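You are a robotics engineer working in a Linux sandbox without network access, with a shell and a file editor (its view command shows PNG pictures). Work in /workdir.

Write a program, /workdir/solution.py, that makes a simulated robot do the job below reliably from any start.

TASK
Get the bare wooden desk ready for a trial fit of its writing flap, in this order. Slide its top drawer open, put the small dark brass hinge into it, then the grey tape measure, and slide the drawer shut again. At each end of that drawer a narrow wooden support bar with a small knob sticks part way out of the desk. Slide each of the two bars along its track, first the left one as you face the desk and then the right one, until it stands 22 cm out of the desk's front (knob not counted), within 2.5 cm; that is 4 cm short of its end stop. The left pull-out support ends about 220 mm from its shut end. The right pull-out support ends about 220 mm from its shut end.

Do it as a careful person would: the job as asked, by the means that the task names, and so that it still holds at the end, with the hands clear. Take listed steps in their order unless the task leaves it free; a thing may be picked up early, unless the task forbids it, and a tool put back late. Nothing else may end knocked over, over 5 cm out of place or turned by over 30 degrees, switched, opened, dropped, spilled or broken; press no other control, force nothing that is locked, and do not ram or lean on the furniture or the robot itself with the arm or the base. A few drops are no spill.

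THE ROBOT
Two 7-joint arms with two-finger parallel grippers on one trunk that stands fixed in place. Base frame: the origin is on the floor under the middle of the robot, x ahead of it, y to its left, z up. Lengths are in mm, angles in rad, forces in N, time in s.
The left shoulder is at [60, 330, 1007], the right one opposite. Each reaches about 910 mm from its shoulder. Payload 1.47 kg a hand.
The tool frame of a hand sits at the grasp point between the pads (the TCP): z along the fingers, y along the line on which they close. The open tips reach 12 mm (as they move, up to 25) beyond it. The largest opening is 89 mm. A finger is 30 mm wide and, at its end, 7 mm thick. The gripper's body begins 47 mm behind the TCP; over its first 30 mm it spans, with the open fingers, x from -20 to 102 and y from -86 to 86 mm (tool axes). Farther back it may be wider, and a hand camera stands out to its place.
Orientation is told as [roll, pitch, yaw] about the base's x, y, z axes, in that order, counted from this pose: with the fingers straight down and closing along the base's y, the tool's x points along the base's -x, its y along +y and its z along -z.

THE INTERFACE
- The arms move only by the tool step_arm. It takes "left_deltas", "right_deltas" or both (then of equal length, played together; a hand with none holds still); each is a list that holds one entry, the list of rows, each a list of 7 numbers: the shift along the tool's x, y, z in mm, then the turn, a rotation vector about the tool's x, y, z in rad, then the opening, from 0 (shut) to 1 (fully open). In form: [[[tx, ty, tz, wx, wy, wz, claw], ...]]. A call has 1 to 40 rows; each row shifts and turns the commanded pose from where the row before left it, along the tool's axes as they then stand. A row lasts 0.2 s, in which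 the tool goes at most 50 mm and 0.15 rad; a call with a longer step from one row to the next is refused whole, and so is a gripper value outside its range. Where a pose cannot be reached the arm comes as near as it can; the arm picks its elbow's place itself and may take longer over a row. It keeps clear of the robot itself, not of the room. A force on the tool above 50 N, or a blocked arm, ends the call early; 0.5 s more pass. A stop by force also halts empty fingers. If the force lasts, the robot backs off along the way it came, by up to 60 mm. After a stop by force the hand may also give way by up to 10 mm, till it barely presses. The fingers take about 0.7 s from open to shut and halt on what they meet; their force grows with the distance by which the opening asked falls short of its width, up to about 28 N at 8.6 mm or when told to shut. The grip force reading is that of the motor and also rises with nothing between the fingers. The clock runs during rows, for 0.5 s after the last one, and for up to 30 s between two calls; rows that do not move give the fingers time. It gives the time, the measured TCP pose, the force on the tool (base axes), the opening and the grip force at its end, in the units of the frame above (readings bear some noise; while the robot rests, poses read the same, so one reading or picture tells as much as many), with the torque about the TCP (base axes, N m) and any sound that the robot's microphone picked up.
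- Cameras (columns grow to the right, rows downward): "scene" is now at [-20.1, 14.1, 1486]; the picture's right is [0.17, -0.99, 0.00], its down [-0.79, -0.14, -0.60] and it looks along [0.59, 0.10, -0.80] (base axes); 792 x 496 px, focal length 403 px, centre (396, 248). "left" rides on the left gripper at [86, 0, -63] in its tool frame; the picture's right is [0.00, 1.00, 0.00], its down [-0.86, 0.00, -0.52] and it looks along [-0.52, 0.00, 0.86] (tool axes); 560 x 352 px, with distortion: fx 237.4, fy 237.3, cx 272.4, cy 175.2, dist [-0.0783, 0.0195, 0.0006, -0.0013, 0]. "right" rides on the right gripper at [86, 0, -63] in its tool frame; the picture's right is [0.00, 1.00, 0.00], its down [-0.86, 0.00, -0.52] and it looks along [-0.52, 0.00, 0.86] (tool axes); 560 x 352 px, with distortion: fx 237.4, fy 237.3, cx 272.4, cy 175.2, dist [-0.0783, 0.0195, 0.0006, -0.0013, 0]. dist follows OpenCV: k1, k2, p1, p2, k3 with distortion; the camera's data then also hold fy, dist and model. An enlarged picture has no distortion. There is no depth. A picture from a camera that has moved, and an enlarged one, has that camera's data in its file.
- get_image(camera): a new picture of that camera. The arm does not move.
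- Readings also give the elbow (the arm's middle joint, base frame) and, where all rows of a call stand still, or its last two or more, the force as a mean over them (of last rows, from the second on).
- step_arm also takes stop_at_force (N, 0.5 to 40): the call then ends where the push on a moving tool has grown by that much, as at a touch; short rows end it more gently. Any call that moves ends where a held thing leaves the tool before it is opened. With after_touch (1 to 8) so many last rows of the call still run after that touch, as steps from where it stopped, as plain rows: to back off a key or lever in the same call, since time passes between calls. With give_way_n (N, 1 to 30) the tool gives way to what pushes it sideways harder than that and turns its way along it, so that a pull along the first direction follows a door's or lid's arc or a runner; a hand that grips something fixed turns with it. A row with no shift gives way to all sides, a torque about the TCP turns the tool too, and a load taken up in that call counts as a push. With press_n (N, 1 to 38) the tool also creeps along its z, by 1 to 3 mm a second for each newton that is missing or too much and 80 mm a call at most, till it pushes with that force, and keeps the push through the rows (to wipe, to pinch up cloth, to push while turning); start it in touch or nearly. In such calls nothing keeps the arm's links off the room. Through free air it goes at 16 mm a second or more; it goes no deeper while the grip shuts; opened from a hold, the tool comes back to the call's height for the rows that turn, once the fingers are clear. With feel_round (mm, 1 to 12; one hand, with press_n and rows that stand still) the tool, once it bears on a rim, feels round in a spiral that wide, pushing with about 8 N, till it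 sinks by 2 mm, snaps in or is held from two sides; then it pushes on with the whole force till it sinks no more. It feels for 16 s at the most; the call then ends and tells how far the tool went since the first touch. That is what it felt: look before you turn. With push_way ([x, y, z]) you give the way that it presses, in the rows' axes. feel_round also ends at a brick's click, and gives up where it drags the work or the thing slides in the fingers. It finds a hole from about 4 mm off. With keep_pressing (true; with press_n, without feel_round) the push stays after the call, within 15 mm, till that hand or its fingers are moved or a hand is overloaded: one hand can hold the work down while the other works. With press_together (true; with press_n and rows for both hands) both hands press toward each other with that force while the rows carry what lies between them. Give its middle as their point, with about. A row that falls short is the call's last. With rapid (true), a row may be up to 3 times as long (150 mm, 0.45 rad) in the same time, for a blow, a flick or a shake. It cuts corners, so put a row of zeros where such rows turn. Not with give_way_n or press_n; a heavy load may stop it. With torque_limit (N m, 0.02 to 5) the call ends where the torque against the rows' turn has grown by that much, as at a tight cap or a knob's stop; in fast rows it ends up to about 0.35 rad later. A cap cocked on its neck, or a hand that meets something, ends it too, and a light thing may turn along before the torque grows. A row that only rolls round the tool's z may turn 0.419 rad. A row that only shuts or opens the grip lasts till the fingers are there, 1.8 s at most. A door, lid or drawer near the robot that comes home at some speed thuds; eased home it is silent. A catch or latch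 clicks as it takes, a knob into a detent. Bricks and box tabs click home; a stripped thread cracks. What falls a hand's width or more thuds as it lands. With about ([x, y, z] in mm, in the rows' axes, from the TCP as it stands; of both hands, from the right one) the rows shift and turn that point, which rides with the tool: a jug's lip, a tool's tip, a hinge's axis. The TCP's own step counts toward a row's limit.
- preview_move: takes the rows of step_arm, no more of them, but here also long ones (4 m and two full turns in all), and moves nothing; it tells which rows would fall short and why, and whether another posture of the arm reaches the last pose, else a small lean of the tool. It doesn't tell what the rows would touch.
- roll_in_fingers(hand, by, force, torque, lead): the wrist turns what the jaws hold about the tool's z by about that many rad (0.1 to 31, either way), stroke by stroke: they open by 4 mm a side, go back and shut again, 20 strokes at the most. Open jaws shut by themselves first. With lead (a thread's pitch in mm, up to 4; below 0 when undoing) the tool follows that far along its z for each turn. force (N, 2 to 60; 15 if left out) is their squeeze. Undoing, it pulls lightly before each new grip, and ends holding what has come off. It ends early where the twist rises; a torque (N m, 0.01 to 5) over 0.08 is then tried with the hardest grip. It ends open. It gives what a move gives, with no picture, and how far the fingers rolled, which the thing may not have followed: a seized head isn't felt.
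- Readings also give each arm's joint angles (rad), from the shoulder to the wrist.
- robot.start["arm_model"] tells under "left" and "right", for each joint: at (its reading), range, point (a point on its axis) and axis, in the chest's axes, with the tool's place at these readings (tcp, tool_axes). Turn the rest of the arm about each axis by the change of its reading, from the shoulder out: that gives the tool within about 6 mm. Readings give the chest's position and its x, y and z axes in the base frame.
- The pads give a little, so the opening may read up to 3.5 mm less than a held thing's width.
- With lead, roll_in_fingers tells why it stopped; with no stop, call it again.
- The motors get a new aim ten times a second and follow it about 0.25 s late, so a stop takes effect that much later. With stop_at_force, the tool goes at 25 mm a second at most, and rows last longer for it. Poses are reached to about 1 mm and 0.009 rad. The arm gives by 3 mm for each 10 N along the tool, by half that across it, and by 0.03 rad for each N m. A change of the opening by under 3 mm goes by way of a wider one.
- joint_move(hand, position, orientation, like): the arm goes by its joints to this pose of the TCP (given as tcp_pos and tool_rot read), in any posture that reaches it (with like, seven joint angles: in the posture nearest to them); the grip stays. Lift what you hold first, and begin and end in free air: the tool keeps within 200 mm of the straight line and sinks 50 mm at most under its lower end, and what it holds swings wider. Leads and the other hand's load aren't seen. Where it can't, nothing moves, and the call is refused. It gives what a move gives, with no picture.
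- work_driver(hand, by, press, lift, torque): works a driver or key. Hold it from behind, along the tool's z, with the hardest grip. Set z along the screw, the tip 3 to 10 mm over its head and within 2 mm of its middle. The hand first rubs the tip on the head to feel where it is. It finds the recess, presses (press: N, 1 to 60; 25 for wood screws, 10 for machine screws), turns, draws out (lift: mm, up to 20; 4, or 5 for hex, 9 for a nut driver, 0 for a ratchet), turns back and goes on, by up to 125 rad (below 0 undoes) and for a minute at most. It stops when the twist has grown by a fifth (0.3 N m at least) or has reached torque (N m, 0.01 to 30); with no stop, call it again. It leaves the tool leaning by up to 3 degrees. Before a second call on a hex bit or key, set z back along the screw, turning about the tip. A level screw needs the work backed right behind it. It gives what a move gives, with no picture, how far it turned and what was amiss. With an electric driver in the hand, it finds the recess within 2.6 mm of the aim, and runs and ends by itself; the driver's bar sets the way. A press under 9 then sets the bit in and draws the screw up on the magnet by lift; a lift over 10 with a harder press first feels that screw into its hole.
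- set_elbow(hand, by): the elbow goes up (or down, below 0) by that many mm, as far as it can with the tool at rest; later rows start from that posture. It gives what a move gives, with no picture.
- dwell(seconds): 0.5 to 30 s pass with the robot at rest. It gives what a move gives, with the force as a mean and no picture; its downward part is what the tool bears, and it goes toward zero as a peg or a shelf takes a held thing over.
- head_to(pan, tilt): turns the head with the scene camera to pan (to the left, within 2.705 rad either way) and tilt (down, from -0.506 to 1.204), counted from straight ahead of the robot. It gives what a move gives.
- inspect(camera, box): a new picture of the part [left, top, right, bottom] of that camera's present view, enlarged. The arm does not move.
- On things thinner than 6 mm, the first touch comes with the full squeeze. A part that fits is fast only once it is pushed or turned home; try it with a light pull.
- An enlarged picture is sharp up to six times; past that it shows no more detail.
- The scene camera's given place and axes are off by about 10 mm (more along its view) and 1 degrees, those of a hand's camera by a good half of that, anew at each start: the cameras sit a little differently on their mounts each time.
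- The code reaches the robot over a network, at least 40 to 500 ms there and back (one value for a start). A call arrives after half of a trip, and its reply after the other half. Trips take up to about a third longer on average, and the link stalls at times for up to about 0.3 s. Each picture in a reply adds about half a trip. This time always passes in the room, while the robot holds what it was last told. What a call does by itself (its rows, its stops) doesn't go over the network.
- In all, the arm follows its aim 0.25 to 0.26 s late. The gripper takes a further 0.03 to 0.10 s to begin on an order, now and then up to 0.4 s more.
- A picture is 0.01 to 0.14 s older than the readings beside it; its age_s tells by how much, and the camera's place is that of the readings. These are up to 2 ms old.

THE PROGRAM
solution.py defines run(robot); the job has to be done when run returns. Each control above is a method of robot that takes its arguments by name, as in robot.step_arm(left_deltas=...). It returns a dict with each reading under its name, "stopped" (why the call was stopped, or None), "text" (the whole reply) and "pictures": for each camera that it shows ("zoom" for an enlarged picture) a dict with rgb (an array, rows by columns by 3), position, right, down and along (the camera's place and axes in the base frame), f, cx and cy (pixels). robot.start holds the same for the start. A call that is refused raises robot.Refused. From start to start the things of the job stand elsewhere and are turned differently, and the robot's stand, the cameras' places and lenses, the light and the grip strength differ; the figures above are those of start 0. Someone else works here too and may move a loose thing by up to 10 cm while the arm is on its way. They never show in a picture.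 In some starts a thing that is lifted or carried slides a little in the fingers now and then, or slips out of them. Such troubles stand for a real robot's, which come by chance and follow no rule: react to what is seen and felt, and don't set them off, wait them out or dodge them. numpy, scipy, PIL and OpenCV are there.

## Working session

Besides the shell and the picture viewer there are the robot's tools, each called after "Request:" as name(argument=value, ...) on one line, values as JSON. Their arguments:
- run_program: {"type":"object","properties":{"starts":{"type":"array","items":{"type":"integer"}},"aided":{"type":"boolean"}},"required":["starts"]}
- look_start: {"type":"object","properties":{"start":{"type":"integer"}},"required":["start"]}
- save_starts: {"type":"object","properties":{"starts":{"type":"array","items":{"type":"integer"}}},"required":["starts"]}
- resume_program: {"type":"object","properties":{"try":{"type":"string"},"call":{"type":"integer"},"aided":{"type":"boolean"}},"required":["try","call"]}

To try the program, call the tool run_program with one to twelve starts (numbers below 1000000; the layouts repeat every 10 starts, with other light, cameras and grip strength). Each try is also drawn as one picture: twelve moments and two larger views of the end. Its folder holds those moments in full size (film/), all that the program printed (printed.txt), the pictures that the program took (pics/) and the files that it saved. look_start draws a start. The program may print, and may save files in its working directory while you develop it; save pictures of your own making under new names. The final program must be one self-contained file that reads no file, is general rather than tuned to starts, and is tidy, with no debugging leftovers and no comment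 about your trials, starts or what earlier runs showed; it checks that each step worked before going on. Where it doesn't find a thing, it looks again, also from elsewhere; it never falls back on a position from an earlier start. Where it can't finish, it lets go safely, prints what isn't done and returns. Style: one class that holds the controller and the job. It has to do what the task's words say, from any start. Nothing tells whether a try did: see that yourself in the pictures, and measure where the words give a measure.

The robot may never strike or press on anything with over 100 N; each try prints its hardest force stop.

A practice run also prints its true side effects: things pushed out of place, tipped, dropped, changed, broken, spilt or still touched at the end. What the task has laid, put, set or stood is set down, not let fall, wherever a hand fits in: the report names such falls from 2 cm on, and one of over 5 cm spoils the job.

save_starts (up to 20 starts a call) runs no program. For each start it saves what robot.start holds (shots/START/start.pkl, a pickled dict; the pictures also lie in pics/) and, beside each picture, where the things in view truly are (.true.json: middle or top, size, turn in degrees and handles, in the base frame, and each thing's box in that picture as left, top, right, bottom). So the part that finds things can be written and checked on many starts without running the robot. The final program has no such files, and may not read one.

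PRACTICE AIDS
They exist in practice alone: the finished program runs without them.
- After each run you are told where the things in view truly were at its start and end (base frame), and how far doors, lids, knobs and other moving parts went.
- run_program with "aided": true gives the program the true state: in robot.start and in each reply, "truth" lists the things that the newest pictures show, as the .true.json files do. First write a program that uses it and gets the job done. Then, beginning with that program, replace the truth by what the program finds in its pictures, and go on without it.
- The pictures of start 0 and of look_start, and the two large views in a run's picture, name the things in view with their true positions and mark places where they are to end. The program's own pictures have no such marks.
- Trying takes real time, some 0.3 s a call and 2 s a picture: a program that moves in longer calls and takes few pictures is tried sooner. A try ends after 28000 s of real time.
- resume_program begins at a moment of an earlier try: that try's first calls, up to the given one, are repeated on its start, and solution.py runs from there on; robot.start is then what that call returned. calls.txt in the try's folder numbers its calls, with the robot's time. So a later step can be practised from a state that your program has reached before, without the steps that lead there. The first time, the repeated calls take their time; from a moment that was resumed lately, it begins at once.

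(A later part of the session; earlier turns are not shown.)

```bash
cd /workdir && sed -n 360,760p dev/job.py
```

```text
            self.drag_clear(name)
            plan = self.plan_grasp(name)
            require(plan is not None, "there is no room to grasp it yet")
        self.grasp(name, plan)
        self.carry(plan)
        self.notice(self.look_down(plan.hand, *plan.slot[0][:2]), name)
        require(self.in_drawer(name), "it is not to be seen in the drawer")

    def in_drawer(self, name):
        return name in self.things and self.things[name].place[2] == DRAWER_FLOOR

    def approach_thing(self, name):
        """Looks at a thing and its neighbours from close above."""
        place = self.things[name].place
        hand = min(SIDE, key=lambda hand: self.stretch(hand, (place, hand_axes(20))))
        view = self.look_down(hand, min(place[0], 130), place[1])
        require(self.notice(view, name) and not self.in_drawer(name), "it is no longer there")

    def grasp(self, name, plan):
        """Comes down on a thing, with a last look from just above it, and pinches it."""
        hand, planned = plan.hand, self.things[name]
        thin = planned.shape.height < 10
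        self.take_up(hand)
        self.go(hand, [plan.hover], width=plan.width)
        require(not self.touch(hand, raised(plan.pose, 15 if thin else 55), step=5),
                "something is in the hand's way")
        require(self.notice(self.look(hand), name), "it is no longer there")
        thing = self.things[name]
        turned = (thing.yaw - planned.yaw + 90) % 180 - 90
        require(np.linalg.norm(thing.place - planned.place) < 8 and abs(turned) < 10,
                "it has been moved")
        self.tried.append(plan.kind)
        pose = self.grasp_pose(thing, plan.tilt, plan.yaw + turned, plan.size, plan.width)
        self.go(hand, [raised(pose, 10 if thin else 50)])
        if thin:
            require(self.touch(hand, raised(pose, -5)), "the writing surface is not felt")
            require(self.pose(hand)[0][2] - pose[0][2] < 1.8, "a finger has come down on something")
        else:
            require(not self.touch(hand, pose, step=4), "a finger has come down on something")
        self.pinch(hand, plan.size, 3.5 if thin else 7)
        self.carrying = True

    def carry(self, plan):
        """Carries what the hand holds low over the desk and sets it on the drawer's floor."""
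        hand = plan.hand
        self.go(hand, [raised(self.pose(hand), plan.lift)], step=12)
        self.go(hand, [plan.over_slot, raised(plan.slot, 25)], step=25)
        require(self.touch(hand, raised(plan.slot, -15), force=4), "the drawer's floor is not felt")
        self.carrying = False
        self.let_go(hand, plan.width, back=0)

    def drag_clear(self, name):
        """Slides a flat thing with the shut fingertips to where there is room to grasp it."""
        plan = self.plan_drag(name)
        require(plan is not None, "there is no room to grasp or to slide it")
        hand = plan.hand
        self.take_up(hand)
        self.go(hand, [plan.hover], width=0)
        require(not self.touch(hand, raised(plan.pose, 10), step=5), "something is in the hand's way")
        require(self.touch(hand, raised(plan.pose, -6)), "it is not felt")
        place, axes = self.pose(hand)
        self.move(hand, [(place + plan.shift, axes)], step=6, press_n=6,
                  push_way=(axes.T @ -UP).tolist())
        self.things[name].place = self.things[name].place + plan.shift
        self.let_go(hand, 0, back=0)
        self.approach_thing(name)

    # ------------------------------------------------------------ planning

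    def solids(self, without):
        """The faces of all that a hand over the writing surface has to keep clear of."""
        loose = [self.body(thing) for name, thing in self.things.items() if name != without]
        return DESK_SOLIDS + [faces(np.vstack([points, points * [1, 1, 0] + DESK_TOP * UP]))
                              for points in loose if points[:, 2].min() > DRAWER_RIM]

    @staticmethod
    def body(thing):
        return thing.shape.points @ turn(thing.yaw).T + thing.place

    @staticmethod
    def room_along(poses, points, solids):
        return clearance(np.vstack([points @ axes.T + place
                                    for place, axes in between(poses, 20, 0.2)]), solids)

    def stretch(self, hand, pose):
        """The distance from the shoulder to the wrist with the hand in that pose."""
        place, axes = pose
        arm = (self.in_desk(mirrored(SHOULDER, hand)) - place) @ axes + [0, 0, 247]
        return np.hypot(np.hypot(*arm[:2]) - 76, arm[2])

    def strain(self, hand, poses):
        """A cost that grows toward the end of the arm's reach, and is infinite beyond it."""
        spare = WRIST_REACH - max(self.stretch(hand, pose) for pose in poses)
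        if spare < 10:
            return np.inf
        return max(0, 45 - spare) + (0 if hand == self.busy else 10)

    def reachable(self, hand, poses):
        first = [] if hand == self.busy else [self.ready_pose(hand)]
        rows = self.rows(hand, first + poses, step=np.inf, twist=np.inf)
        return "every row is in reach" in self.robot.preview_move(**{hand + "_deltas": [rows]})["text"]

    @staticmethod
    def grasp_pose(thing, tilt, yaw, size, width):
        """A flat thing is taken with the fingertips on the desk, a thick one round its middle."""
        axes = hand_axes(tilt, yaw)
        if thing.shape.height > 10:
            return thing.place + (thing.shape.height / 2 + 4) * UP - axes @ [0, 0, 7], axes
        place = thing.place - axes @ [min(0, 2 / np.tan(np.radians(tilt)) - 15), 0, tip_reach(size)]
        place[2] = thing.place[2] - (axes @ [-15, 0, tip_reach(width)])[2]
        return place, axes

    def slot_pose(self, thing, tilt, pose):
        """Where to set a thing down in the drawer: straight ahead of it, beside what lies there."""
        taken = [other.place[1] for name, other in self.things.items() if self.in_drawer(name)]
        y = min((y for y in range(-240, 241, 5) if all(abs(y - other) > 95 for other in taken)),
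                key=lambda y: abs(y - thing.place[1]))
        axes = hand_axes(min(tilt, 35))
        x = -22 - (axes @ [102, 0, -60])[0]
        return np.array([x, y, pose[0][2] - DESK_TOP + DRAWER_FLOOR]), axes

    def grasp_options(self, name, thing, solids):
        """All grasps of a thing that have room and lie within reach, with their costs."""
        for (rank, (offset, size)), flip, tilt in product(
                enumerate(thing.shape.grips), (0, 180), (5, 12, 20, 30, 40, 50)):
            yaw = (thing.yaw + offset + flip + 180) % 360 - 180
            if abs(yaw) > 110:
                continue
            width = min(FULL_WIDTH, size + (11 if thing.shape.height < 10 else 30))
            pose = self.grasp_pose(thing, tilt, yaw, size, width)
            hover = raised(pose, FREE_HEIGHT - pose[0][2])
            room = self.room_along([hover, pose], hand_points(width), solids)
            if room < 2:
                continue
            for hand in SIDE:
                kind = (name, hand, size, tilt)
                cost = (25 * rank + abs(tilt - 12) / 2 + abs(yaw) / 4 + 3 * max(0, 10 - room)
                        + self.strain(hand, [hover, pose]) + 12 * self.tried.count(kind))
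                if np.isfinite(cost):
                    yield Record(cost=cost, kind=kind, hand=hand, tilt=tilt, yaw=yaw, size=size,
                                 width=width, pose=pose, hover=hover)

    def plan_grasp(self, name):
        """The best grasp from which there is a free way into the drawer, or None."""
        thing, solids = self.things[name], self.solids(name)
        for plan in sorted(self.grasp_options(name, thing, solids), key=lambda plan: plan.cost):
            plan.slot = self.slot_pose(thing, plan.tilt, plan.pose)
            load = (self.body(thing) - plan.pose[0]) @ plan.pose[1]
            points = np.vstack([hand_points(plan.size), load])
            for plan.lift in (20, 50, 85):
                lifted = raised(plan.pose, plan.lift)
                plan.over_slot = raised(plan.slot, lifted[0][2] - plan.slot[0][2])
                if self.room_along([lifted, plan.over_slot], points, solids) > 5:
                    if self.reachable(plan.hand, [plan.hover, plan.pose, lifted, plan.over_slot,
                                                  plan.slot]):
                        return plan
                    break
        return None

    def plan_drag(self, name):
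        """The shortest free slide of a flat thing to a place with an easy grasp, or None."""
        thing, solids = self.things[name], self.solids(name)
        presses = []
        for tilt, yaw, hand in product((15, 30, 45), range(-90, 91, 30), SIDE):
            axes = hand_axes(tilt, yaw)
            pose = (thing.place + 4 * UP - axes @ [-15, 0, tip_reach(0)], axes)
            hover = raised(pose, FREE_HEIGHT - pose[0][2])
            room = self.room_along([hover, pose], hand_points(0), solids)
            cost = tilt / 2 + abs(yaw) / 4 + 3 * max(0, 10 - room) + self.strain(hand, [hover, pose])
            if room > 2 and np.isfinite(cost):
                presses.append(Record(cost=cost, hand=hand, pose=pose, hover=hover))
        presses.sort(key=lambda press: press.cost)
        body = self.body(thing)
        least = min(clearance(body, solids), 3) - 1
        shifts = grid(range(-140, 61, 20), range(-100, 101, 20), [0])
        for shift in sorted(shifts, key=np.linalg.norm)[1:]:
            goal = Record(**{**vars(thing), "place": thing.place + shift})
            swept = np.vstack([body + shift * part for part in np.linspace(0, 1, 8)])
            if (goal.place[0] < 45 or clearance(swept, solids) < least
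                    or clearance(body + shift, solids) < 25
                    or all(plan.cost > 55 for plan in self.grasp_options(name, goal, solids))):
                continue
            for press in presses:
                way = [press.pose, (press.pose[0] + shift, press.pose[1])]
                way.append(raised(way[1], FREE_HEIGHT - way[1][0][2]))
                if (self.room_along(way, hand_points(0), solids) > 2
                        and self.reachable(press.hand, [press.hover] + way)):
                    return Record(**vars(press), shift=shift)
        return None

    # ------------------------------------------------------------ seeing

    def see_desk(self):
        """The desk's frame from its silhouette in the head camera."""
        for pan in (0.0, 0.45, -0.45, 0.9, -0.9):
            self.call("head_to", pan=pan, tilt=0.85)
            view = make_view(self.picture("scene"), (np.zeros(3), np.eye(3)))
            warm = cv2.GaussianBlur(warmth(view.rgb), (0, 0), 1)
            wood = (warm > np.median(warm) + 0.25) & (view.rgb[..., 0] > 30)
            count, labels, stats, centres = cv2.connectedComponentsWithStats(wood.astype(np.uint8))
            if count < 2:
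                continue
            largest = 1 + np.argmax(stats[1:, cv2.CC_STAT_AREA])
            ray = np.linalg.solve(view.lens @ view.axes, [*centres[largest], 1])
            middle = view.eye + ray * (730 - view.eye[2]) / ray[2]
            found, score = fit(
                view, wood_cue(view.rgb, np.median(warm[labels == largest])),
                lambda at: [outline(view, DESK_SHAPE @ turn(at[3]).T + at[:3])],
                [(*(middle - turn(yaw) @ [back, 0, 730]), yaw)
                 for back in (140, 200, 260) for yaw in range(-30, 31, 10)],
                (30, 30, 30, 5), (24, 12, 6, 3))
            if score > 0.4 and abs(found[2]) < 70:
                self.head_frame = (found[:3], turn(found[3]))
                return found[:3] * [1, 1, 0], turn(found[3])
        raise RuntimeError("the desk is not in sight")

    @staticmethod
    def front_cue(view):
        return wood_cue(view.rgb, np.percentile(warmth(view.rgb[:len(view.rgb) // 3]), 60))

    def see_edge(self, view, y, height, near):
        """The x of the wooden edge that stands against the floor around (near, y), or None."""
        ends = grid([0], (-75, 75), [0])
        (x, _), score = fit(view, self.front_cue(view),
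                            lambda at: [project(view, ends @ turn(at[1]).T + [at[0], y, height])],
                            [(near + off, 0) for off in range(-70, 71, 4)], (3, 2), (5, 2.5))
        return x if score > 0.3 else None

    def see_drawer_knob(self, hand, out):
        """The drawer's knob on that hand's side, seen from above, with the drawer about that far out."""
        knob = mirrored(DRAWER_KNOB, hand)
        for off in (0, 40, -40, 110, -110):
            view = self.look_down(hand, 25 - out - off, knob[1], True)
            edge = self.see_edge(view, knob[1], DESK_TOP if out + off < 10 else DRAWER_RIM, -out - off)
            if edge is None or not 0 < view.eye[0] - edge < 50:
                continue
            (x, y), score = fit(
                view, self.front_cue(view),
                lambda at: [outline(view, DRAWER_KNOB_SHAPE + knob + [at[0], at[1], 0])],
                [(edge, y) for y in range(-70, 71, 4)], (3, 3), (4, 2))
            if score > 0.18 and abs(x - edge) < 6:
                return knob + [edge, y, 0]
        raise RuntimeError("the drawer's knob is not in sight")

    def see_bar_knob(self, hand, out):
        """The brass knob of the bar on that hand's side, seen from straight above."""
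        knob = mirrored(BAR_KNOB, hand)
        for elsewhere in (200, 60, 260, 0, 130):
            view = self.look_down(hand, knob[0] - out - 15, knob[1])
            (seen, y), score = fit(
                view, brass_cue(view.rgb, np.median(view.rgb, (0, 1))),
                lambda at: [outline(view, BAR_KNOB_SHAPE + knob + [-at[0], at[1], 0])],
                list(product(range(0, 270, 4), (-7, 0, 7))), (3, 3), (4, 2))
            if score > 0.22 and -15 < out - seen < 45:
                return knob + [-seen, y, 0]
            out = seen if score > 0.22 else elsewhere
        raise RuntimeError("the bar's knob is not in sight")

    def search(self, name):
        """Looks for a thing with the head camera, then with a hand over the drawer and the desk."""
        self.things.pop(name, None)
        if self.notice(self.look_from_head(), name):
            return
        for x, y in product((-self.drawer_out / 2, 100, 30 - self.drawer_out), (50, -200, 260)):
            hand = "left" if self.in_base(np.array([x, y, 0]))[1] > 0 else "right"
            if self.notice(self.look_down(hand, x, y), name):
                return
        raise RuntimeError("it is nowhere to be seen")

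    def notice(self, view, name):
        """Notes the places of the loose things in a view; tells whether the named one is there."""
        found = {other: self.locate(view, other) for other in SHAPES}
        self.things.update({other: thing for other, thing in found.items() if thing})
        return found[name] is not None

    def surfaces(self, view):
        """Grids of points on the writing surface and the drawer's floor, and which of them show."""
        for xs, ys, height in ((np.arange(5, 300, 5), np.arange(-380, 381, 5), DESK_TOP),
                               (np.arange(20 - self.drawer_out, 70, 5), np.arange(-325, 326, 5),
                                DRAWER_FLOOR)):
            points = grid(xs, ys, [height]).reshape(len(xs), len(ys), 3)
            shows = sample(view.covered.astype(float), project(view, points)) == 0
            if height == DRAWER_FLOOR:
                slope = (view.eye[0] - points[..., 0]) / (view.eye[2] - height)
                rim, top = (points[..., 0] + slope * (z - height) for z in (DRAWER_RIM, DESK_TOP))
                shows &= (rim > 18 - self.drawer_out) & (np.maximum(rim, top) < 0)
            if shows.sum() > 100:
                yield points, shows

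    def locate(self, view, name):
        """The best fit of a loose thing on the writing surface or in the drawer, or None."""
        cue, least, detail = LOOKS[name]
        fits = []
        for points, shows in self.surfaces(view):
            pixels = project(view, points[shows]).round().astype(int)
            field = cue(view.rgb, np.median(view.rgb[pixels[:, 1], pixels[:, 0]], 0) + 1)
            middles = project(view, points + SHAPES[name][0].height / 2 * UP)
            plan = np.nan_to_num(sample(softened(view, field, 1), middles)) * shows
            size = np.ptp(SHAPES[name][0].points[:, 0]) / 5
            blobs = gaussian_filter(plan, size / 4) - gaussian_filter(plan, size * 0.7)
            peaks = np.argwhere((blobs == maximum_filter(blobs, int(size))) & (blobs > 0.1))
            for peak in sorted(map(tuple, peaks), key=lambda peak: -blobs[peak])[:3]:
                fits += [self.fit_thing(view, field, shape, points[peak], detail)
                         for shape in SHAPES[name]]
        best = max(fits, key=lambda thing: thing.score, default=None)
        return best if best and best.score > least else None

    @staticmethod
    def fit_thing(view, field, shape, near, detail):
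        """Fits a shape's place and yaw close to a point, lengthwise and crosswise."""
        def lines(at):
            return [outline(view, shape.points @ turn(at[2]).T + [at[0], at[1], near[2]])]

        gap = max(1.5, detail * view.lens[0, 0] / np.linalg.norm(near - view.eye))
        refine = partial(fit, view, field, lines, spread=(2 * detail, 2 * detail, 10))
        offsets = (-4 * detail, 0, 4 * detail)
        at, _ = refine(list(product(near[0] + np.array(offsets), near[1] + np.array(offsets),
                                    range(0, 180, 15) if shape.grips else [0])),
                       gaps=(4 * gap, 2 * gap))
        at, score = max((refine([at + [0, 0, yaw]], gaps=(2 * gap, gap))
                         for yaw in ((0, 90) if shape.grips else [0])), key=lambda fit: fit[1])
        return Record(place=np.r_[at[:2], near[2]], yaw=at[2], shape=shape, score=score)

    def picture(self, camera):
        return self.call("get_image", camera=camera)["pictures"][camera]

    def look_from_head(self):
        """An enlarged head camera view of the writing surface and the drawer."""
        self.withdraw()
        view = make_view(self.picture("scene"), self.head_frame)
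        pixels = project(view, np.vstack([grid([300], (-400, 400), [DESK_TOP + 40]),
                                          grid([-self.drawer_out], (-350, 350), [DRAWER_RIM])]))
        box = np.clip([pixels.min(0), pixels.max(0)], 0, view.rgb.shape[1::-1]).astype(int)
        zoom = self.call("inspect", camera="scene", box=box.ravel().tolist())["pictures"]["zoom"]
        return make_view(zoom, self.head_frame)

    def look_down(self, hand, x, y, calibrate=False):
        """Brings a hand's camera above a place, leaning the hand as its reach asks, and looks."""
        away = np.linalg.norm((self.in_base(np.array([x, y, 0])) - mirrored(SHOULDER, hand))[:2])
        axes = hand_axes(np.clip((away - 330) / 8, 10, 40))
        self.take_up(hand)
        self.go(hand, [(np.r_[[x, y] - (axes @ CAMERA)[:2], FREE_HEIGHT], axes)], width=FULL_WIDTH)
        return self.look(hand, calibrate)

    def look(self, hand, calibrate=False):
        """A hand camera's view, with its mount corrected and the hand itself masked."""
        view = make_view(self.picture(hand), self.frame)
        place, axes = self.pose(hand)
        width = self.state[hand + "_grip_width"]
        if calibrate:
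            self.calibrate(hand, view, place, axes, width)
        view = remounted(view, self.mounts[hand][0])
        for part in (finger_points(width - 3, 1), finger_points(width - 3, -1),
                     np.vstack([PALM, PALM - [60, 0, 0]])):
            cv2.fillConvexPoly(view.covered, outline(view, part @ axes.T + place).astype(np.int32), 1)
        view.covered = cv2.dilate(view.covered, np.ones((5, 5), np.uint8))
        return view

    def calibrate(self, hand, view, place, axes, width):
        """Finds how a hand's camera sits on its mount from where the open fingertips show."""
        edge = FINGER_EDGE + [0, width / 2, tip_reach(width)]
        edges = [(edge * [1, -1, 1]) @ axes.T + place, edge[::-1] @ axes.T + place]
        light = np.log(view.rgb.mean(2) + 8)
        mount = fit(view, np.clip(np.median(light) - light, 0, 1.2),
                    lambda change: [project(remounted(view, change), edge) for edge in edges],
                    grid((-6, 0, 6), (-6, 0, 6), range(-18, 31, 8)) @ np.eye(3, 4),
                    (3, 3, 4, 0.5), (8, 4, 1.5))
        if abs(mount[0][3]) < 2 and mount[1] > self.mounts[hand][1]:
            self.mounts[hand] = mount

    # ------------------------------------------------------------ moving

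    def call(self, control, **arguments):
        reply = getattr(self.robot, control)(**arguments)
        self.state.update(reply)
        return reply

    def in_base(self, point):
        return self.frame[0] + self.frame[1] @ point

    def in_desk(self, point):
        return (point - self.frame[0]) @ self.frame[1]

    def pose(self, hand):
        axes = Rotation.from_euler("xyz", self.state[hand + "_tool_rot"]).as_matrix()
        return (self.in_desk(np.array(self.state[hand + "_tcp_pos"])),
                self.frame[1].T @ axes @ np.diag([-1.0, 1, -1]))

    def ready_pose(self, hand):
        return self.in_desk(mirrored(READY, hand)), self.frame[1].T @ hand_axes(0)

    def rows(self, hand, poses, step, twist=0.12):
        path = between([self.pose(hand)] + poses, step, twist)
        return [np.r_[(end - start) @ axes, Rotation.from_matrix(axes.T @ end_axes).as_rotvec(),
                      self.widths[hand] / FULL_WIDTH].tolist()
                for (start, axes), (end, end_axes) in zip(path, path[1:])]

    def move(self, hand, poses, width=None, step=40, **feel):
        """Moves a hand through the poses; returns why it was stopped, or None."""
        if width is not None:
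            self.widths[hand] = width
```

```bash
cd /workdir && sed -n 760,840p dev/job.py; cat dev/vis.py | head -80; ls runs | tail -40; ls runs/008_start20
```

```text
            self.widths[hand] = width
        rows = self.rows(hand, poses, step)
        for first in range(0, len(rows), 40):
            stopped = self.call("step_arm", **{hand + "_deltas": [rows[first:first + 40]]},
                                **feel)["stopped"]
            if self.carrying and ("left the tool" in (stopped or "")
                                  or self.state[hand + "_grip_width"] < 15):
                self.carrying = False
                raise RuntimeError("it has slipped out of the fingers")
            if stopped:
                return stopped
        return None

    def go(self, hand, poses, **how):
        """A move through free air, which has to arrive."""
        stopped = self.move(hand, poses, **how)
        require(not stopped, stopped)
        require(np.linalg.norm(self.pose(hand)[0] - poses[-1][0]) < 10, "the arm falls short")

    def touch(self, hand, pose, step=2, force=3):
        """Feels its way toward a pose; tells whether the hand met something."""
        return self.move(hand, [pose], step=step, stop_at_force=force) is not None

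    def set_width(self, hand, widths):
        self.widths[hand] = widths[-1]
        rows = [[0, 0, 0, 0, 0, 0, float(width / FULL_WIDTH)] for width in widths]
        return self.call("step_arm", **{hand + "_deltas": [rows]})["stopped"]

    def pinch(self, hand, size, tolerance):
        """Shuts the fingers slowly on something of about that size."""
        stopped = self.set_width(hand, [*np.arange(self.widths[hand] - 3.2, size - 10, -3.2), 0])
        require(not stopped, stopped)
        require(abs(self.state[hand + "_grip_width"] - size) < tolerance, "the grip has missed")

    def let_go(self, hand, width, back=12):
        """Opens the fingers to that width and lifts the hand out to free height."""
        self.set_width(hand, [width])
        place, axes = self.pose(hand)
        place = place + [-back, 0, 30]
        self.go(hand, [(place, axes), (np.r_[place[:2], max(place[2], FREE_HEIGHT)],
                                       hand_axes(10) if back else axes)], step=30)

    def take_up(self, hand):
        """Makes that hand the working one, with the other one parked."""
        if self.busy != hand:
            self.withdraw()
            self.busy = hand
            self.go(hand, [self.ready_pose(hand)], width=FULL_WIDTH)

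    def park(self, hand):
        self.call("joint_move", hand=hand, position=mirrored(PARKED, hand).tolist(),
                  orientation=[0, 0, np.pi], like=PARKED_JOINTS)

    def withdraw(self):
        """Sets down or releases whatever the working hand holds, and parks that hand."""
        hand = self.busy
        if hand is None:
            return
        try:
            if self.carrying:
                self.carrying = False
                self.touch(hand, raised(self.pose(hand), DRAWER_FLOOR - self.pose(hand)[0][2]),
                           step=3, force=4)
            place = self.pose(hand)[0]
            if place[2] < FREE_HEIGHT - 15:
                width = self.state[hand + "_grip_width"] + (12 if self.widths[hand] == 0 else 0)
                on_knob = place[0] < -self.drawer_out or abs(place[1]) > 355
                self.let_go(hand, min(width, FULL_WIDTH), back=12 if on_knob else 0)
            self.go(hand, [self.ready_pose(hand)], width=FULL_WIDTH)
            self.park(hand)
            self.busy = None
        except (RuntimeError, self.robot.Refused) as trouble:
            print(f"The {hand} hand is not parked: {trouble}.")


def run(robot):
    DeskJob(robot).run()
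import numpy as np, cv2, pickle, glob
from scipy.spatial.transform import Rotation
from scipy.optimize import minimize
from scipy.ndimage import map_coordinates
np.set_printoptions(precision=2,suppress=True,linewidth=200)
def turn(yaw):
    c,s=np.cos(np.radians(yaw)),np.sin(np.radians(yaw)); return np.array([[c,-s,0],[s,c,0],[0,0,1]])
def tip_reach(w): return np.sqrt(55**2-(w/2-9)**2)-30
def box(xs,ys,zs): return np.array([[x,y,z] for x in xs for y in ys for z in zs],float)
def make_view(p,shift=(0,0,0,0)):
    K=np.array([[p['f'],0,p['cx']],[0,p.get('fy',p['f']),p['cy']],[0,0,1.]]); rgb=p['rgb']
    if p.get('dist') is not None:
        m=cv2.initUndistortRectifyMap(K,np.array(p['dist'],float),None,K,rgb.shape[1::-1],cv2.CV_32FC1)
        rgb=cv2.remap(rgb,*m,cv2.INTER_LINEAR,borderMode=cv2.BORDER_REPLICATE)
    return shifted(dict(rgb=cv2.GaussianBlur(rgb.astype(np.float32),(0,0),.7),K=K,eye=np.array(p['position'],float),axes=np.array([p['right'],p['down'],p['along']],float)),shift)
def shifted(v,shift): return dict(v,eye=v['eye']+np.asarray(shift[:3])@v['axes'],axes=turn(shift[3])@v['axes'])
def project(v,P):
    q=(P-v['eye'])@(v['K']@v['axes']).T; return q[...,:2]/np.maximum(q[...,2:],1.)
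def sample(field,px): return map_coordinates(field,[px[...,1],px[...,0]],order=1,cval=np.nan)
def trace(c,count=90):
    run=np.r_[0,np.cumsum(np.hypot(*np.diff(c,axis=0).T))]; at=(np.arange(count)+.5)/count*run[-1]
    i=np.searchsorted(run,at)-1; d=(c[i+1]-c[i])/(run[i+1]-run[i])[:,None]
    return c[i]+d*(at-run[i])[:,None],d[:,::-1]*[1,-1]
def hull(px):
    h=cv2.convexHull(px.astype(np.float32))[:,0].astype(float); return np.vstack([h,h[:1]])
def contrast(field,lines,gap):
    out=[]
    for c in lines:
        p,n=trace(c); out.append(sample(field,p-gap*n)-sample(field,p+gap*n))
    return np.nan_to_num(np.array(out)).mean()
def fit(field,lines,start,steps,gaps):
    x=np.array(start,float); steps=np.array(steps,float)
    for gap in gaps:
        f=cv2.GaussianBlur(field,(0,0),.6*gap)
        r=minimize(lambda y:-contrast(f,lines(y),gap),x,method='Nelder-Mead',options=dict(initial_simplex=x+np.vstack([0*steps,np.diag(steps*gap/gaps[0])]),xatol=.15,fatol=.003))
        x=r.x
    return x,-r.fun
def load(f):
    p=pickle.load(open(f,'rb')); return p
def tool(p):
    st=p['st']; h=min(('left','right'),key=lambda h:np.linalg.norm(np.array(st[h+'_tcp_pos'])-p['position']))
    return h,np.array(st[h+'_tcp_pos']),Rotation.from_euler('xyz',st[h+'_tool_rot']).as_matrix()@np.diag([-1.,1,-1]),st[h+'_grip_width']
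FING=np.array([[15,7,-20],[15,7,0],[15,.5,0],[-15,0,0],[-15,0,-30.]])
def fingers(p,R,w,F=FING):
    a=F+[0,w/2,tip_reach(w)]
    return [p+(a*[1,-1,1])@R.T,p+a[::-1]@R.T]
def calibrate(p,F=FING,start=(0,0,0,0),gaps=(12,6,3,1.5)):
    v=make_view(p); h,t,R,w=tool(p); L=np.log(v['rgb'].mean(2)+8); field=np.clip(np.median(L)-L,0,1.2)
    E=fingers(t,R,w,F)
    return fit(field,lambda x:[project(shifted(v,x),e) for e in E],start,(4,4,4,.5),gaps)
def draw(v,lines,s=1):
    im=cv2.resize(v['rgb'].clip(0,255).astype(np.uint8)[:,:,::-1].copy(),None,fx=s,fy=s,interpolation=cv2.INTER_CUBIC)
    for l in lines: cv2.polylines(im,[np.int32(((l+.5)*s-.5)*16)],False,(0,255,0),1,cv2.LINE_AA,4)
    return im
def sheet(ims,cols,out='v/a.png'):
    h=max(i.shape[0] for i in ims); w=max(i.shape[1] for i in ims); M=np.zeros(((len(ims)+cols-1)//cols*h,cols*w,3),np.uint8)
    for k,i in enumerate(ims): M[k//cols*h:k//cols*h+i.shape[0],k%cols*w:k%cols*w+i.shape[1]]=i
    cv2.imwrite(out,M)
WOOD=np.array([150.,118,84])
def balanced(v,pts):
    px=project(v,pts); c=np.array([sample(v['rgb'][...,k],px) for k in range(3)]).T
    return v['rgb']*(WOOD/np.nanmedian(c,0)).astype(np.float32)
def brass(rgb):
    L=np.log(rgb+8); return np.clip(L@np.float32([-1.3,2,-.7]),-.15,.2)/.25
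def grey(rgb):
    return 1-np.clip((rgb[...,0]-rgb[...,2])/66,.15,.55)/.4
def origin(p):
    m=np.array(p['truth']['top desk drawer']['handles']).mean(0); return np.array([m[0]+22+p['truth']['top desk drawer']['now'],m[1],0])
def surface(p):
    return origin(p)+box(np.arange(10,220,8),np.arange(-380,380,8),[760])
def hinge_truth(p):
    t=p['truth']['brass hinge']; y=np.radians(t['yaw']); return np.array(t['centre'])-10*np.array([np.cos(y),np.sin(y),0]),t['yaw']
CAL={}
def cal(d,h):
    if (d,h) not in CAL:
        best=(np.zeros(4),0)
        for f in sorted(glob.glob(d+'/*.pkl')):
            n=f.split('/')[-1][:-4]
            if n in('knob_a','knob_b','t0_a','t0_c','t_a','t_c','h0_a','bar_left_e','bar_right_a','bar_right_b','hov0','hov1','after0','after1'):
                p=load(f)
002_start3
003_start3
004_start0
005_start3
006_start3
007_start3
008_start20
008_start21
008_start22
008_start23
008_start24
008_start25
008_start26
008_start27
008_start28
008_start29
009_start20
010_start26
010_start27
010_start30
010_start31
010_start32
010_start33
010_start34
010_start35
010_start36
010_start37
010_start38
010_start39
011_start20
012_start20
bar_left_a.pkl
bar_left_a.png
bar_left_b.pkl
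bar_left_b.png
bar_left_e.pkl
bar_left_e.png
bar_left_g.pkl
bar_left_g.png
bar_right_a.pkl
bar_right_a.png
bar_right_b.pkl
bar_right_b.png
bar_right_e.pkl
bar_right_e.png
bar_right_g.pkl
bar_right_g.png
calls.txt
end.pkl
end.png
endz.pkl
endz.png
film
film.png
first.pkl
first.png
h0_a.pkl
h0_a.png
h0_b.pkl
h0_b.png
h0_c.pkl
h0_c.png
h0_d.pkl
h0_d.png
h0_e.pkl
h0_e.png
h0_g.pkl
h0_g.png
h0_l.pkl
h0_l.png
h0_sc.pkl
h0_sc.png
h0_scz.pkl
h0_scz.png
in.pkl
in.png
inz.pkl
inz.png
knob_a.pkl
knob_a.png
knob_b.pkl
knob_b.png
knob_c.pkl
knob_c.png
log.txt
ov.pkl
ov.png
ovz.pkl
ovz.png
pics
printed.txt
shut.pkl
shut.png
shutz.pkl
shutz.png
solution.py
t0_a.pkl
t0_a.png
t0_b.pkl
t0_b.png
t0_c.pkl
t0_c.png
t0_d.pkl
t0_d.png
t0_e.pkl
t0_e.png
t0_g.pkl
t0_g.png
t0_l.pkl
t0_l.png
t0_sc.pkl
t0_sc.png
t0_scz.pkl
t0_scz.png
```

```bash
cd /workdir && cat dev/aided.py; cat dev/mk.py; cat dev/kin.py | head -80
```

```text
def tipz(w): return 12+np.sqrt(55**2-(35.465-(89-w)/2)**2)-42.04
SIDE={'left':1,'right':-1}
class A(B):
    def path(s,h,poses,g=None,step=40,tag='',**k):
        if g is not None: s.g[h]=g
        p0,Ra=s.pose(h); rows=[]
        for p,R in poses:
            p=np.array(p,float); w=Rot.from_matrix(Ra.T@R).as_rotvec()
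            n=max(1,int(np.ceil(np.linalg.norm(p-p0)/step)),int(np.ceil(np.linalg.norm(w)/.12)))
            for i in range(n):
                Ri=Ra@Rot.from_rotvec(w*i/n).as_matrix()
                rows.append([*map(float,Ri.T@(p-p0)/n),*map(float,w/n),float(s.g[h])])
            p0,Ra=p,R
        for i in range(0,len(rows),40):
            o=s.upd(s.r.step_arm(**{h+'_deltas':[rows[i:i+40]]},**k))
            if o['stopped']: break
        s.show(h,tag+' ->%s'%np.round(p,1).tolist())
        if 'sound' in o['text'] or 'hear' in o['text']: print('   TEXT',[l for l in o['text'].split('\n') if 'sound' in l or 'hear' in l])
        return o
    def ready(s,h): return (np.array([330,330.*SIDE[h],1050]),tb(0))
    def parked(s,h): return (np.array([210,570.*SIDE[h],1050]),tb(0))
    def park(s,h):
        s.path(h,[s.ready(h)],g=1,tag='ready')
        s.upd(s.r.joint_move(hand=h,position=s.parked(h)[0].tolist(),orientation=[0,0,np.pi],like=[-.5,-.78,-.33,2.4,-.23,1.5,-.7])); s.show(h,'jm')
    def at(s,u,v,z): return s.o+[u,v,z]
    def thing(s,n):
        t=s.truth[n]; print('   ',n,t['centre'],t.get('yaw'),t.get('tilt'),'t',s.st['time']); return t
    def overview(s,name):
        p=s.pic('scene',name); u,v=proj(p,s.at(20,0,720))[0]; w=p['f']*.6
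        s.zoom('scene',[max(0,u-w),max(0,v-w*.626),min(792,u+w),min(496,v+w*.626)],name+'z')
    def drawer(s,opening):
        h,kv=s.dh,s.dv; R=tb(45); D=s.D; u0=0 if opening else -D
        if opening:
            s.path(h,[s.ready(h),(s.at(-60,kv,900),tb(15)),(s.at(-55,kv,860),tb(20))],g=1); s.pic(h,'knob_a')
            s.path(h,[(s.at(-45,kv,770),tb(35))],g=1); s.pic(h,'knob_b')
        else:
            s.path(h,[s.ready(h),(s.at(u0-35,kv,860),tb(10))],g=1); s.pic(h,'knob_c')
        s.path(h,[(s.at(u0-45,kv,715),R),(s.at(u0-40,kv,693),R)],g=.7)
        s.path(h,[(s.at(u0-15,kv,693),R)],step=5,stop_at_force=3,tag='touch')
        p,_=s.pose(h); s.path(h,[(p+[-5,0,0],R)]); s.grip(h,0)
        p,_=s.pose(h)
        if opening: s.home=p; s.path(h,[(p+[-D,0,0],R)],step=15,give_way_n=6,tag='pull')
        else:
            s.path(h,[(s.home+[-8,0,0],R)],step=15,give_way_n=6,tag='push')
            s.path(h,[(s.home+[8,0,0],R)],step=1,stop_at_force=12,tag='home')
        s.grip(h,.7); p,_=s.pose(h)
        s.path(h,[(p+[-15,0,25],R),(p+[-15,0,170],tb(10))],tag='away'); s.park(h)
    def item(s,name,key,slot):
        for attempt in range(3):
            s.overview(f'{key}{attempt}_sc'); t=s.thing(name); c=np.array(t['centre']); h='left' if c[1]>0 else 'right'
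            def centre():
                t=s.thing(name); c=np.array(t['centre']); y=np.radians(t['yaw'])
                if key=='h': c=c-10*np.array([np.cos(y),np.sin(y),0])
                return c,(t['yaw']+90)%180-90
            c,yaw=centre()
            def grasp(c,yaw,a,up=0):
                R=tb(a,yaw)
                if key=='t': return c+[0,0,7+up]-R@[0,0,6],R
                p=c-R@[-9*min(1,a/15),0,tipz(50)]; p[2]=760+up-(R@[-15,0,tipz(66)])[2]; return p,R
            for a in (10,20,30,40):
                g=grasp(c,yaw,a)
                if 'every' in prev(s,h,[s.ready(h),grasp(c,yaw,a,110),(g[0]+[20,0,0],g[1])]): break
            print('tilt',a,h)
            s.path(h,[s.ready(h),grasp(c,yaw,a,110)],g=1); s.pic(h,f'{key}{attempt}_a'); c,yaw=centre()
            s.path(h,[grasp(c,yaw,a,75)],g=1); s.pic(h,f'{key}{attempt}_b'); c,yaw=centre()
            s.path(h,[grasp(c,yaw,a,15 if key=='h' else 55)],g=66/89); s.pic(h,f'{key}{attempt}_c'); c,yaw=centre()
            g=grasp(c,yaw,a); R=g[1]
            if key=='h':
                s.path(h,[grasp(c,yaw,a,8)]); s.path(h,[grasp(c,yaw,a,-6)],step=2,stop_at_force=3,tag='touch')
                s.path(h,[(s.pose(h)[0]+[0,0,2],R)],g=54/89)
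            else: s.path(h,[g],step=15)
            s.grip(h,0); p,_=s.pose(h); s.pic(h,f'{key}{attempt}_g')
            up=35
            o=s.path(h,[(p+[0,0,up],R)],step=12,tag='lift'); s.pic(h,f'{key}{attempt}_l'); s.thing(name)
            R=tb(a); u=-(102*np.cos(np.radians(a))-60*np.sin(np.radians(a))+22)
            q=s.at(u,slot,p[2]+up)
            if not o['stopped']: o=s.path(h,[(q,R),(q+[0,0,-118-up+10],R)],step=25,tag='carry'); s.pic(h,f'{key}{attempt}_d'); s.thing(name)
            if o['stopped'] or s.st[h+'_grip_width']<15:
                print('LOST',o['text']); p,R=s.pose(h); s.path(h,[(np.r_[p[:2],900],R)],g=1); s.park(h); continue
            s.path(h,[(q+[0,0,-118-up-10],R)],step=2,stop_at_force=3,tag='down')
            s.grip(h,(s.st[h+'_grip_width']+20)/89); s.path(h,[(q+[0,0,20],R)],step=25); s.pic(h,f'{key}{attempt}_e'); s.thing(name)
            s.park(h); return
    def bar(s,h):
        v=388*SIDE[h]; R=tb(15); n=h+' pull-out support'
        s.path(h,[s.ready(h),(s.at(-170,v,880),tb(15))],g=1); s.pic(h,'bar_'+h+'_a')
        out=s.truth[n]['now']
        s.path(h,[(s.at(-out-60,v,790),R)]); s.pic(h,'bar_'+h+'_b')
        s.path(h,[(s.at(-out-40,v,730),R),(s.at(-out-28,v,700),R)],g=.55,step=20); s.grip(h,0); p,_=s.pose(h); s.pic(h,'bar_'+h+'_g')
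        s.path(h,[(p+[out-220,0,0],R)],step=12,give_way_n=6,tag='pull'); s.grip(h,.55); p,_=s.pose(h)
        s.path(h,[(p+[-6,0,40],R),(p+[0,0,150],tb(5))],g=.55); s.grip(h,1); s.pic(h,'bar_'+h+'_e'); print('now',s.truth[n]['now']); s.park(h)
import sys
def run(robot):
    sys.stdout=open('log.txt','w',buffering=1)
    s=A(robot)
    m=np.array(s.truth['top desk drawer']['handles']).mean(0); s.o=np.array([m[0]+20,m[1],0])
    for h in SIDE:
        p,R=s.pose(h); s.path(h,[(np.array([340,SIDE[h]*max(SIDE[h]*p[1],200),1050]),R)])
        s.upd(robot.joint_move(hand=h,position=s.parked(h)[0].tolist(),orientation=[0,0,np.pi],like=[-.5,-.78,-.33,2.4,-.23,1.5,-.7])); s.show(h,'jm')
    s.upd(robot.head_to(pan=0.,tilt=.85)); s.pic('scene','first')
    s.upd(robot.head_to(pan=float(np.arctan2(m[1],m[0])),tilt=.85)); s.overview('ov')
    s.dv=min((210,-210),key=lambda v:abs(m[1]+v)); s.dh='left' if m[1]+s.dv>0 else 'right'; s.D=205
    s.drawer(True)
    s.item('brass hinge','h',110); s.item('tape measure','t',0)
    s.overview('in')
    s.drawer(False)
    s.overview('shut')
    s.bar('left'); s.bar('right'); s.overview('end')
import sys
a=open('/workdir/dev/aided.py').read(); a=a[:a.index('import sys\ndef run')]
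open('/workdir/solution.py','w').write(open('/workdir/dev/lib.py').read()+a+open(sys.argv[1]).read())
import sys; sys.path.insert(0,'/workdir/dev')
from lib import *
np.set_printoptions(precision=3,suppress=True,linewidth=200)
M=pickle.load(open('/workdir/shots/0/start.pkl','rb'))['arm_model']
def rod(a,t):
    K=np.array([[0,-a[2],a[1]],[a[2],0,-a[0]],[-a[1],a[0],0]]); return np.eye(3)+np.sin(t)*K+(1-np.cos(t))*K@K
def fk(h,q):
    m=M[h]; R=np.eye(3); t=np.array([0,0,1007.]); P=[];A=[]
    for p,a,q0,qi in zip(m['point'],m['axis'],m['at'],q):
        p=np.array(p);a=np.array(a)/np.linalg.norm(a)
        P.append(R@p+t);A.append(R@a)
        S=rod(a,qi-q0); t=t+R@(p-S@p); R=R@S
    tcp=R@m['tcp']+t; T=R@np.array(m['tool_axes']).T
    P=np.array(P);A=np.array(A)
    J=np.vstack([np.cross(A,tcp-P).T/1000,A.T])
    return tcp,T,J,P
def ik(h,q,p,R,it=20):
    lo,hi=np.array(M[h]['range']).T; q=np.array(q,float)
    for _ in range(it):
        tcp,T,J,_=fk(h,q)
        e=np.r_[(p-tcp)/1000,Rot.from_matrix(R@T.T).as_rotvec()]
        if np.abs(e).max()<2e-4: break
        J=J.copy()
        for k in range(3):
            dq=J.T@np.linalg.solve(J@J.T+1e-5*np.eye(6),e)
            bad=((q+dq>hi)&(dq>0))|((q+dq<lo)&(dq<0))
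            if not bad.any(): break
            J[:,bad]=0
        dq*=min(1,.3/np.abs(dq).max()); q=np.clip(q+dq,lo,hi)
    return q,np.linalg.norm(e[:3])*1000+np.linalg.norm(e[3:])*200
def follow(h,q,poses):
    lo,hi=np.array(M[h]['range']).T
    out=[];worst=0;mar=9
    p0,Ra,_,_=fk(h,q)
    for p,R in poses:
        p=np.array(p,float); w=Rot.from_matrix(Ra.T@R).as_rotvec(); n=int(max(np.linalg.norm(p-p0)/20,np.linalg.norm(w)/.07))+1
        for i in range(1,n+1):
            q,e=ik(h,q,p0+(p-p0)*i/n,Ra@Rot.from_rotvec(w*i/n).as_matrix()); worst=max(worst,e); mar=min(mar,(q-lo).min(),(hi-q).min())
        out.append(q); p0,Ra=p,R
    return np.array(out),worst,mar
if __name__=='__main__':
    q=[0.613,-0.833,-0.815,2.384,-0.574,1.431,-3.061]; print(fk('left',q)[:2])
    print(follow('left',q,[([438,202,746],tilt(45)),([368,380,776],tilt(45)),([438,272,806],tilt(0)),([618,82,886],tilt(25)),([668,82,886],tilt(0))]))
    q=pickle.load(open('shots/3/start.pkl','rb'))['left_joint angles']; print(q)
    print(follow('left',q,[([458,132,826],tilt(45)),([538,132,686],tilt(45)),([562,202,692],tilt(45)),([362,202,692],tilt(45)),([338,202,746],tilt(45)),([418,92,936],tilt(0)),([488,-8,936],tilt(0)),([488,-8,673],tilt(0))]))
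```

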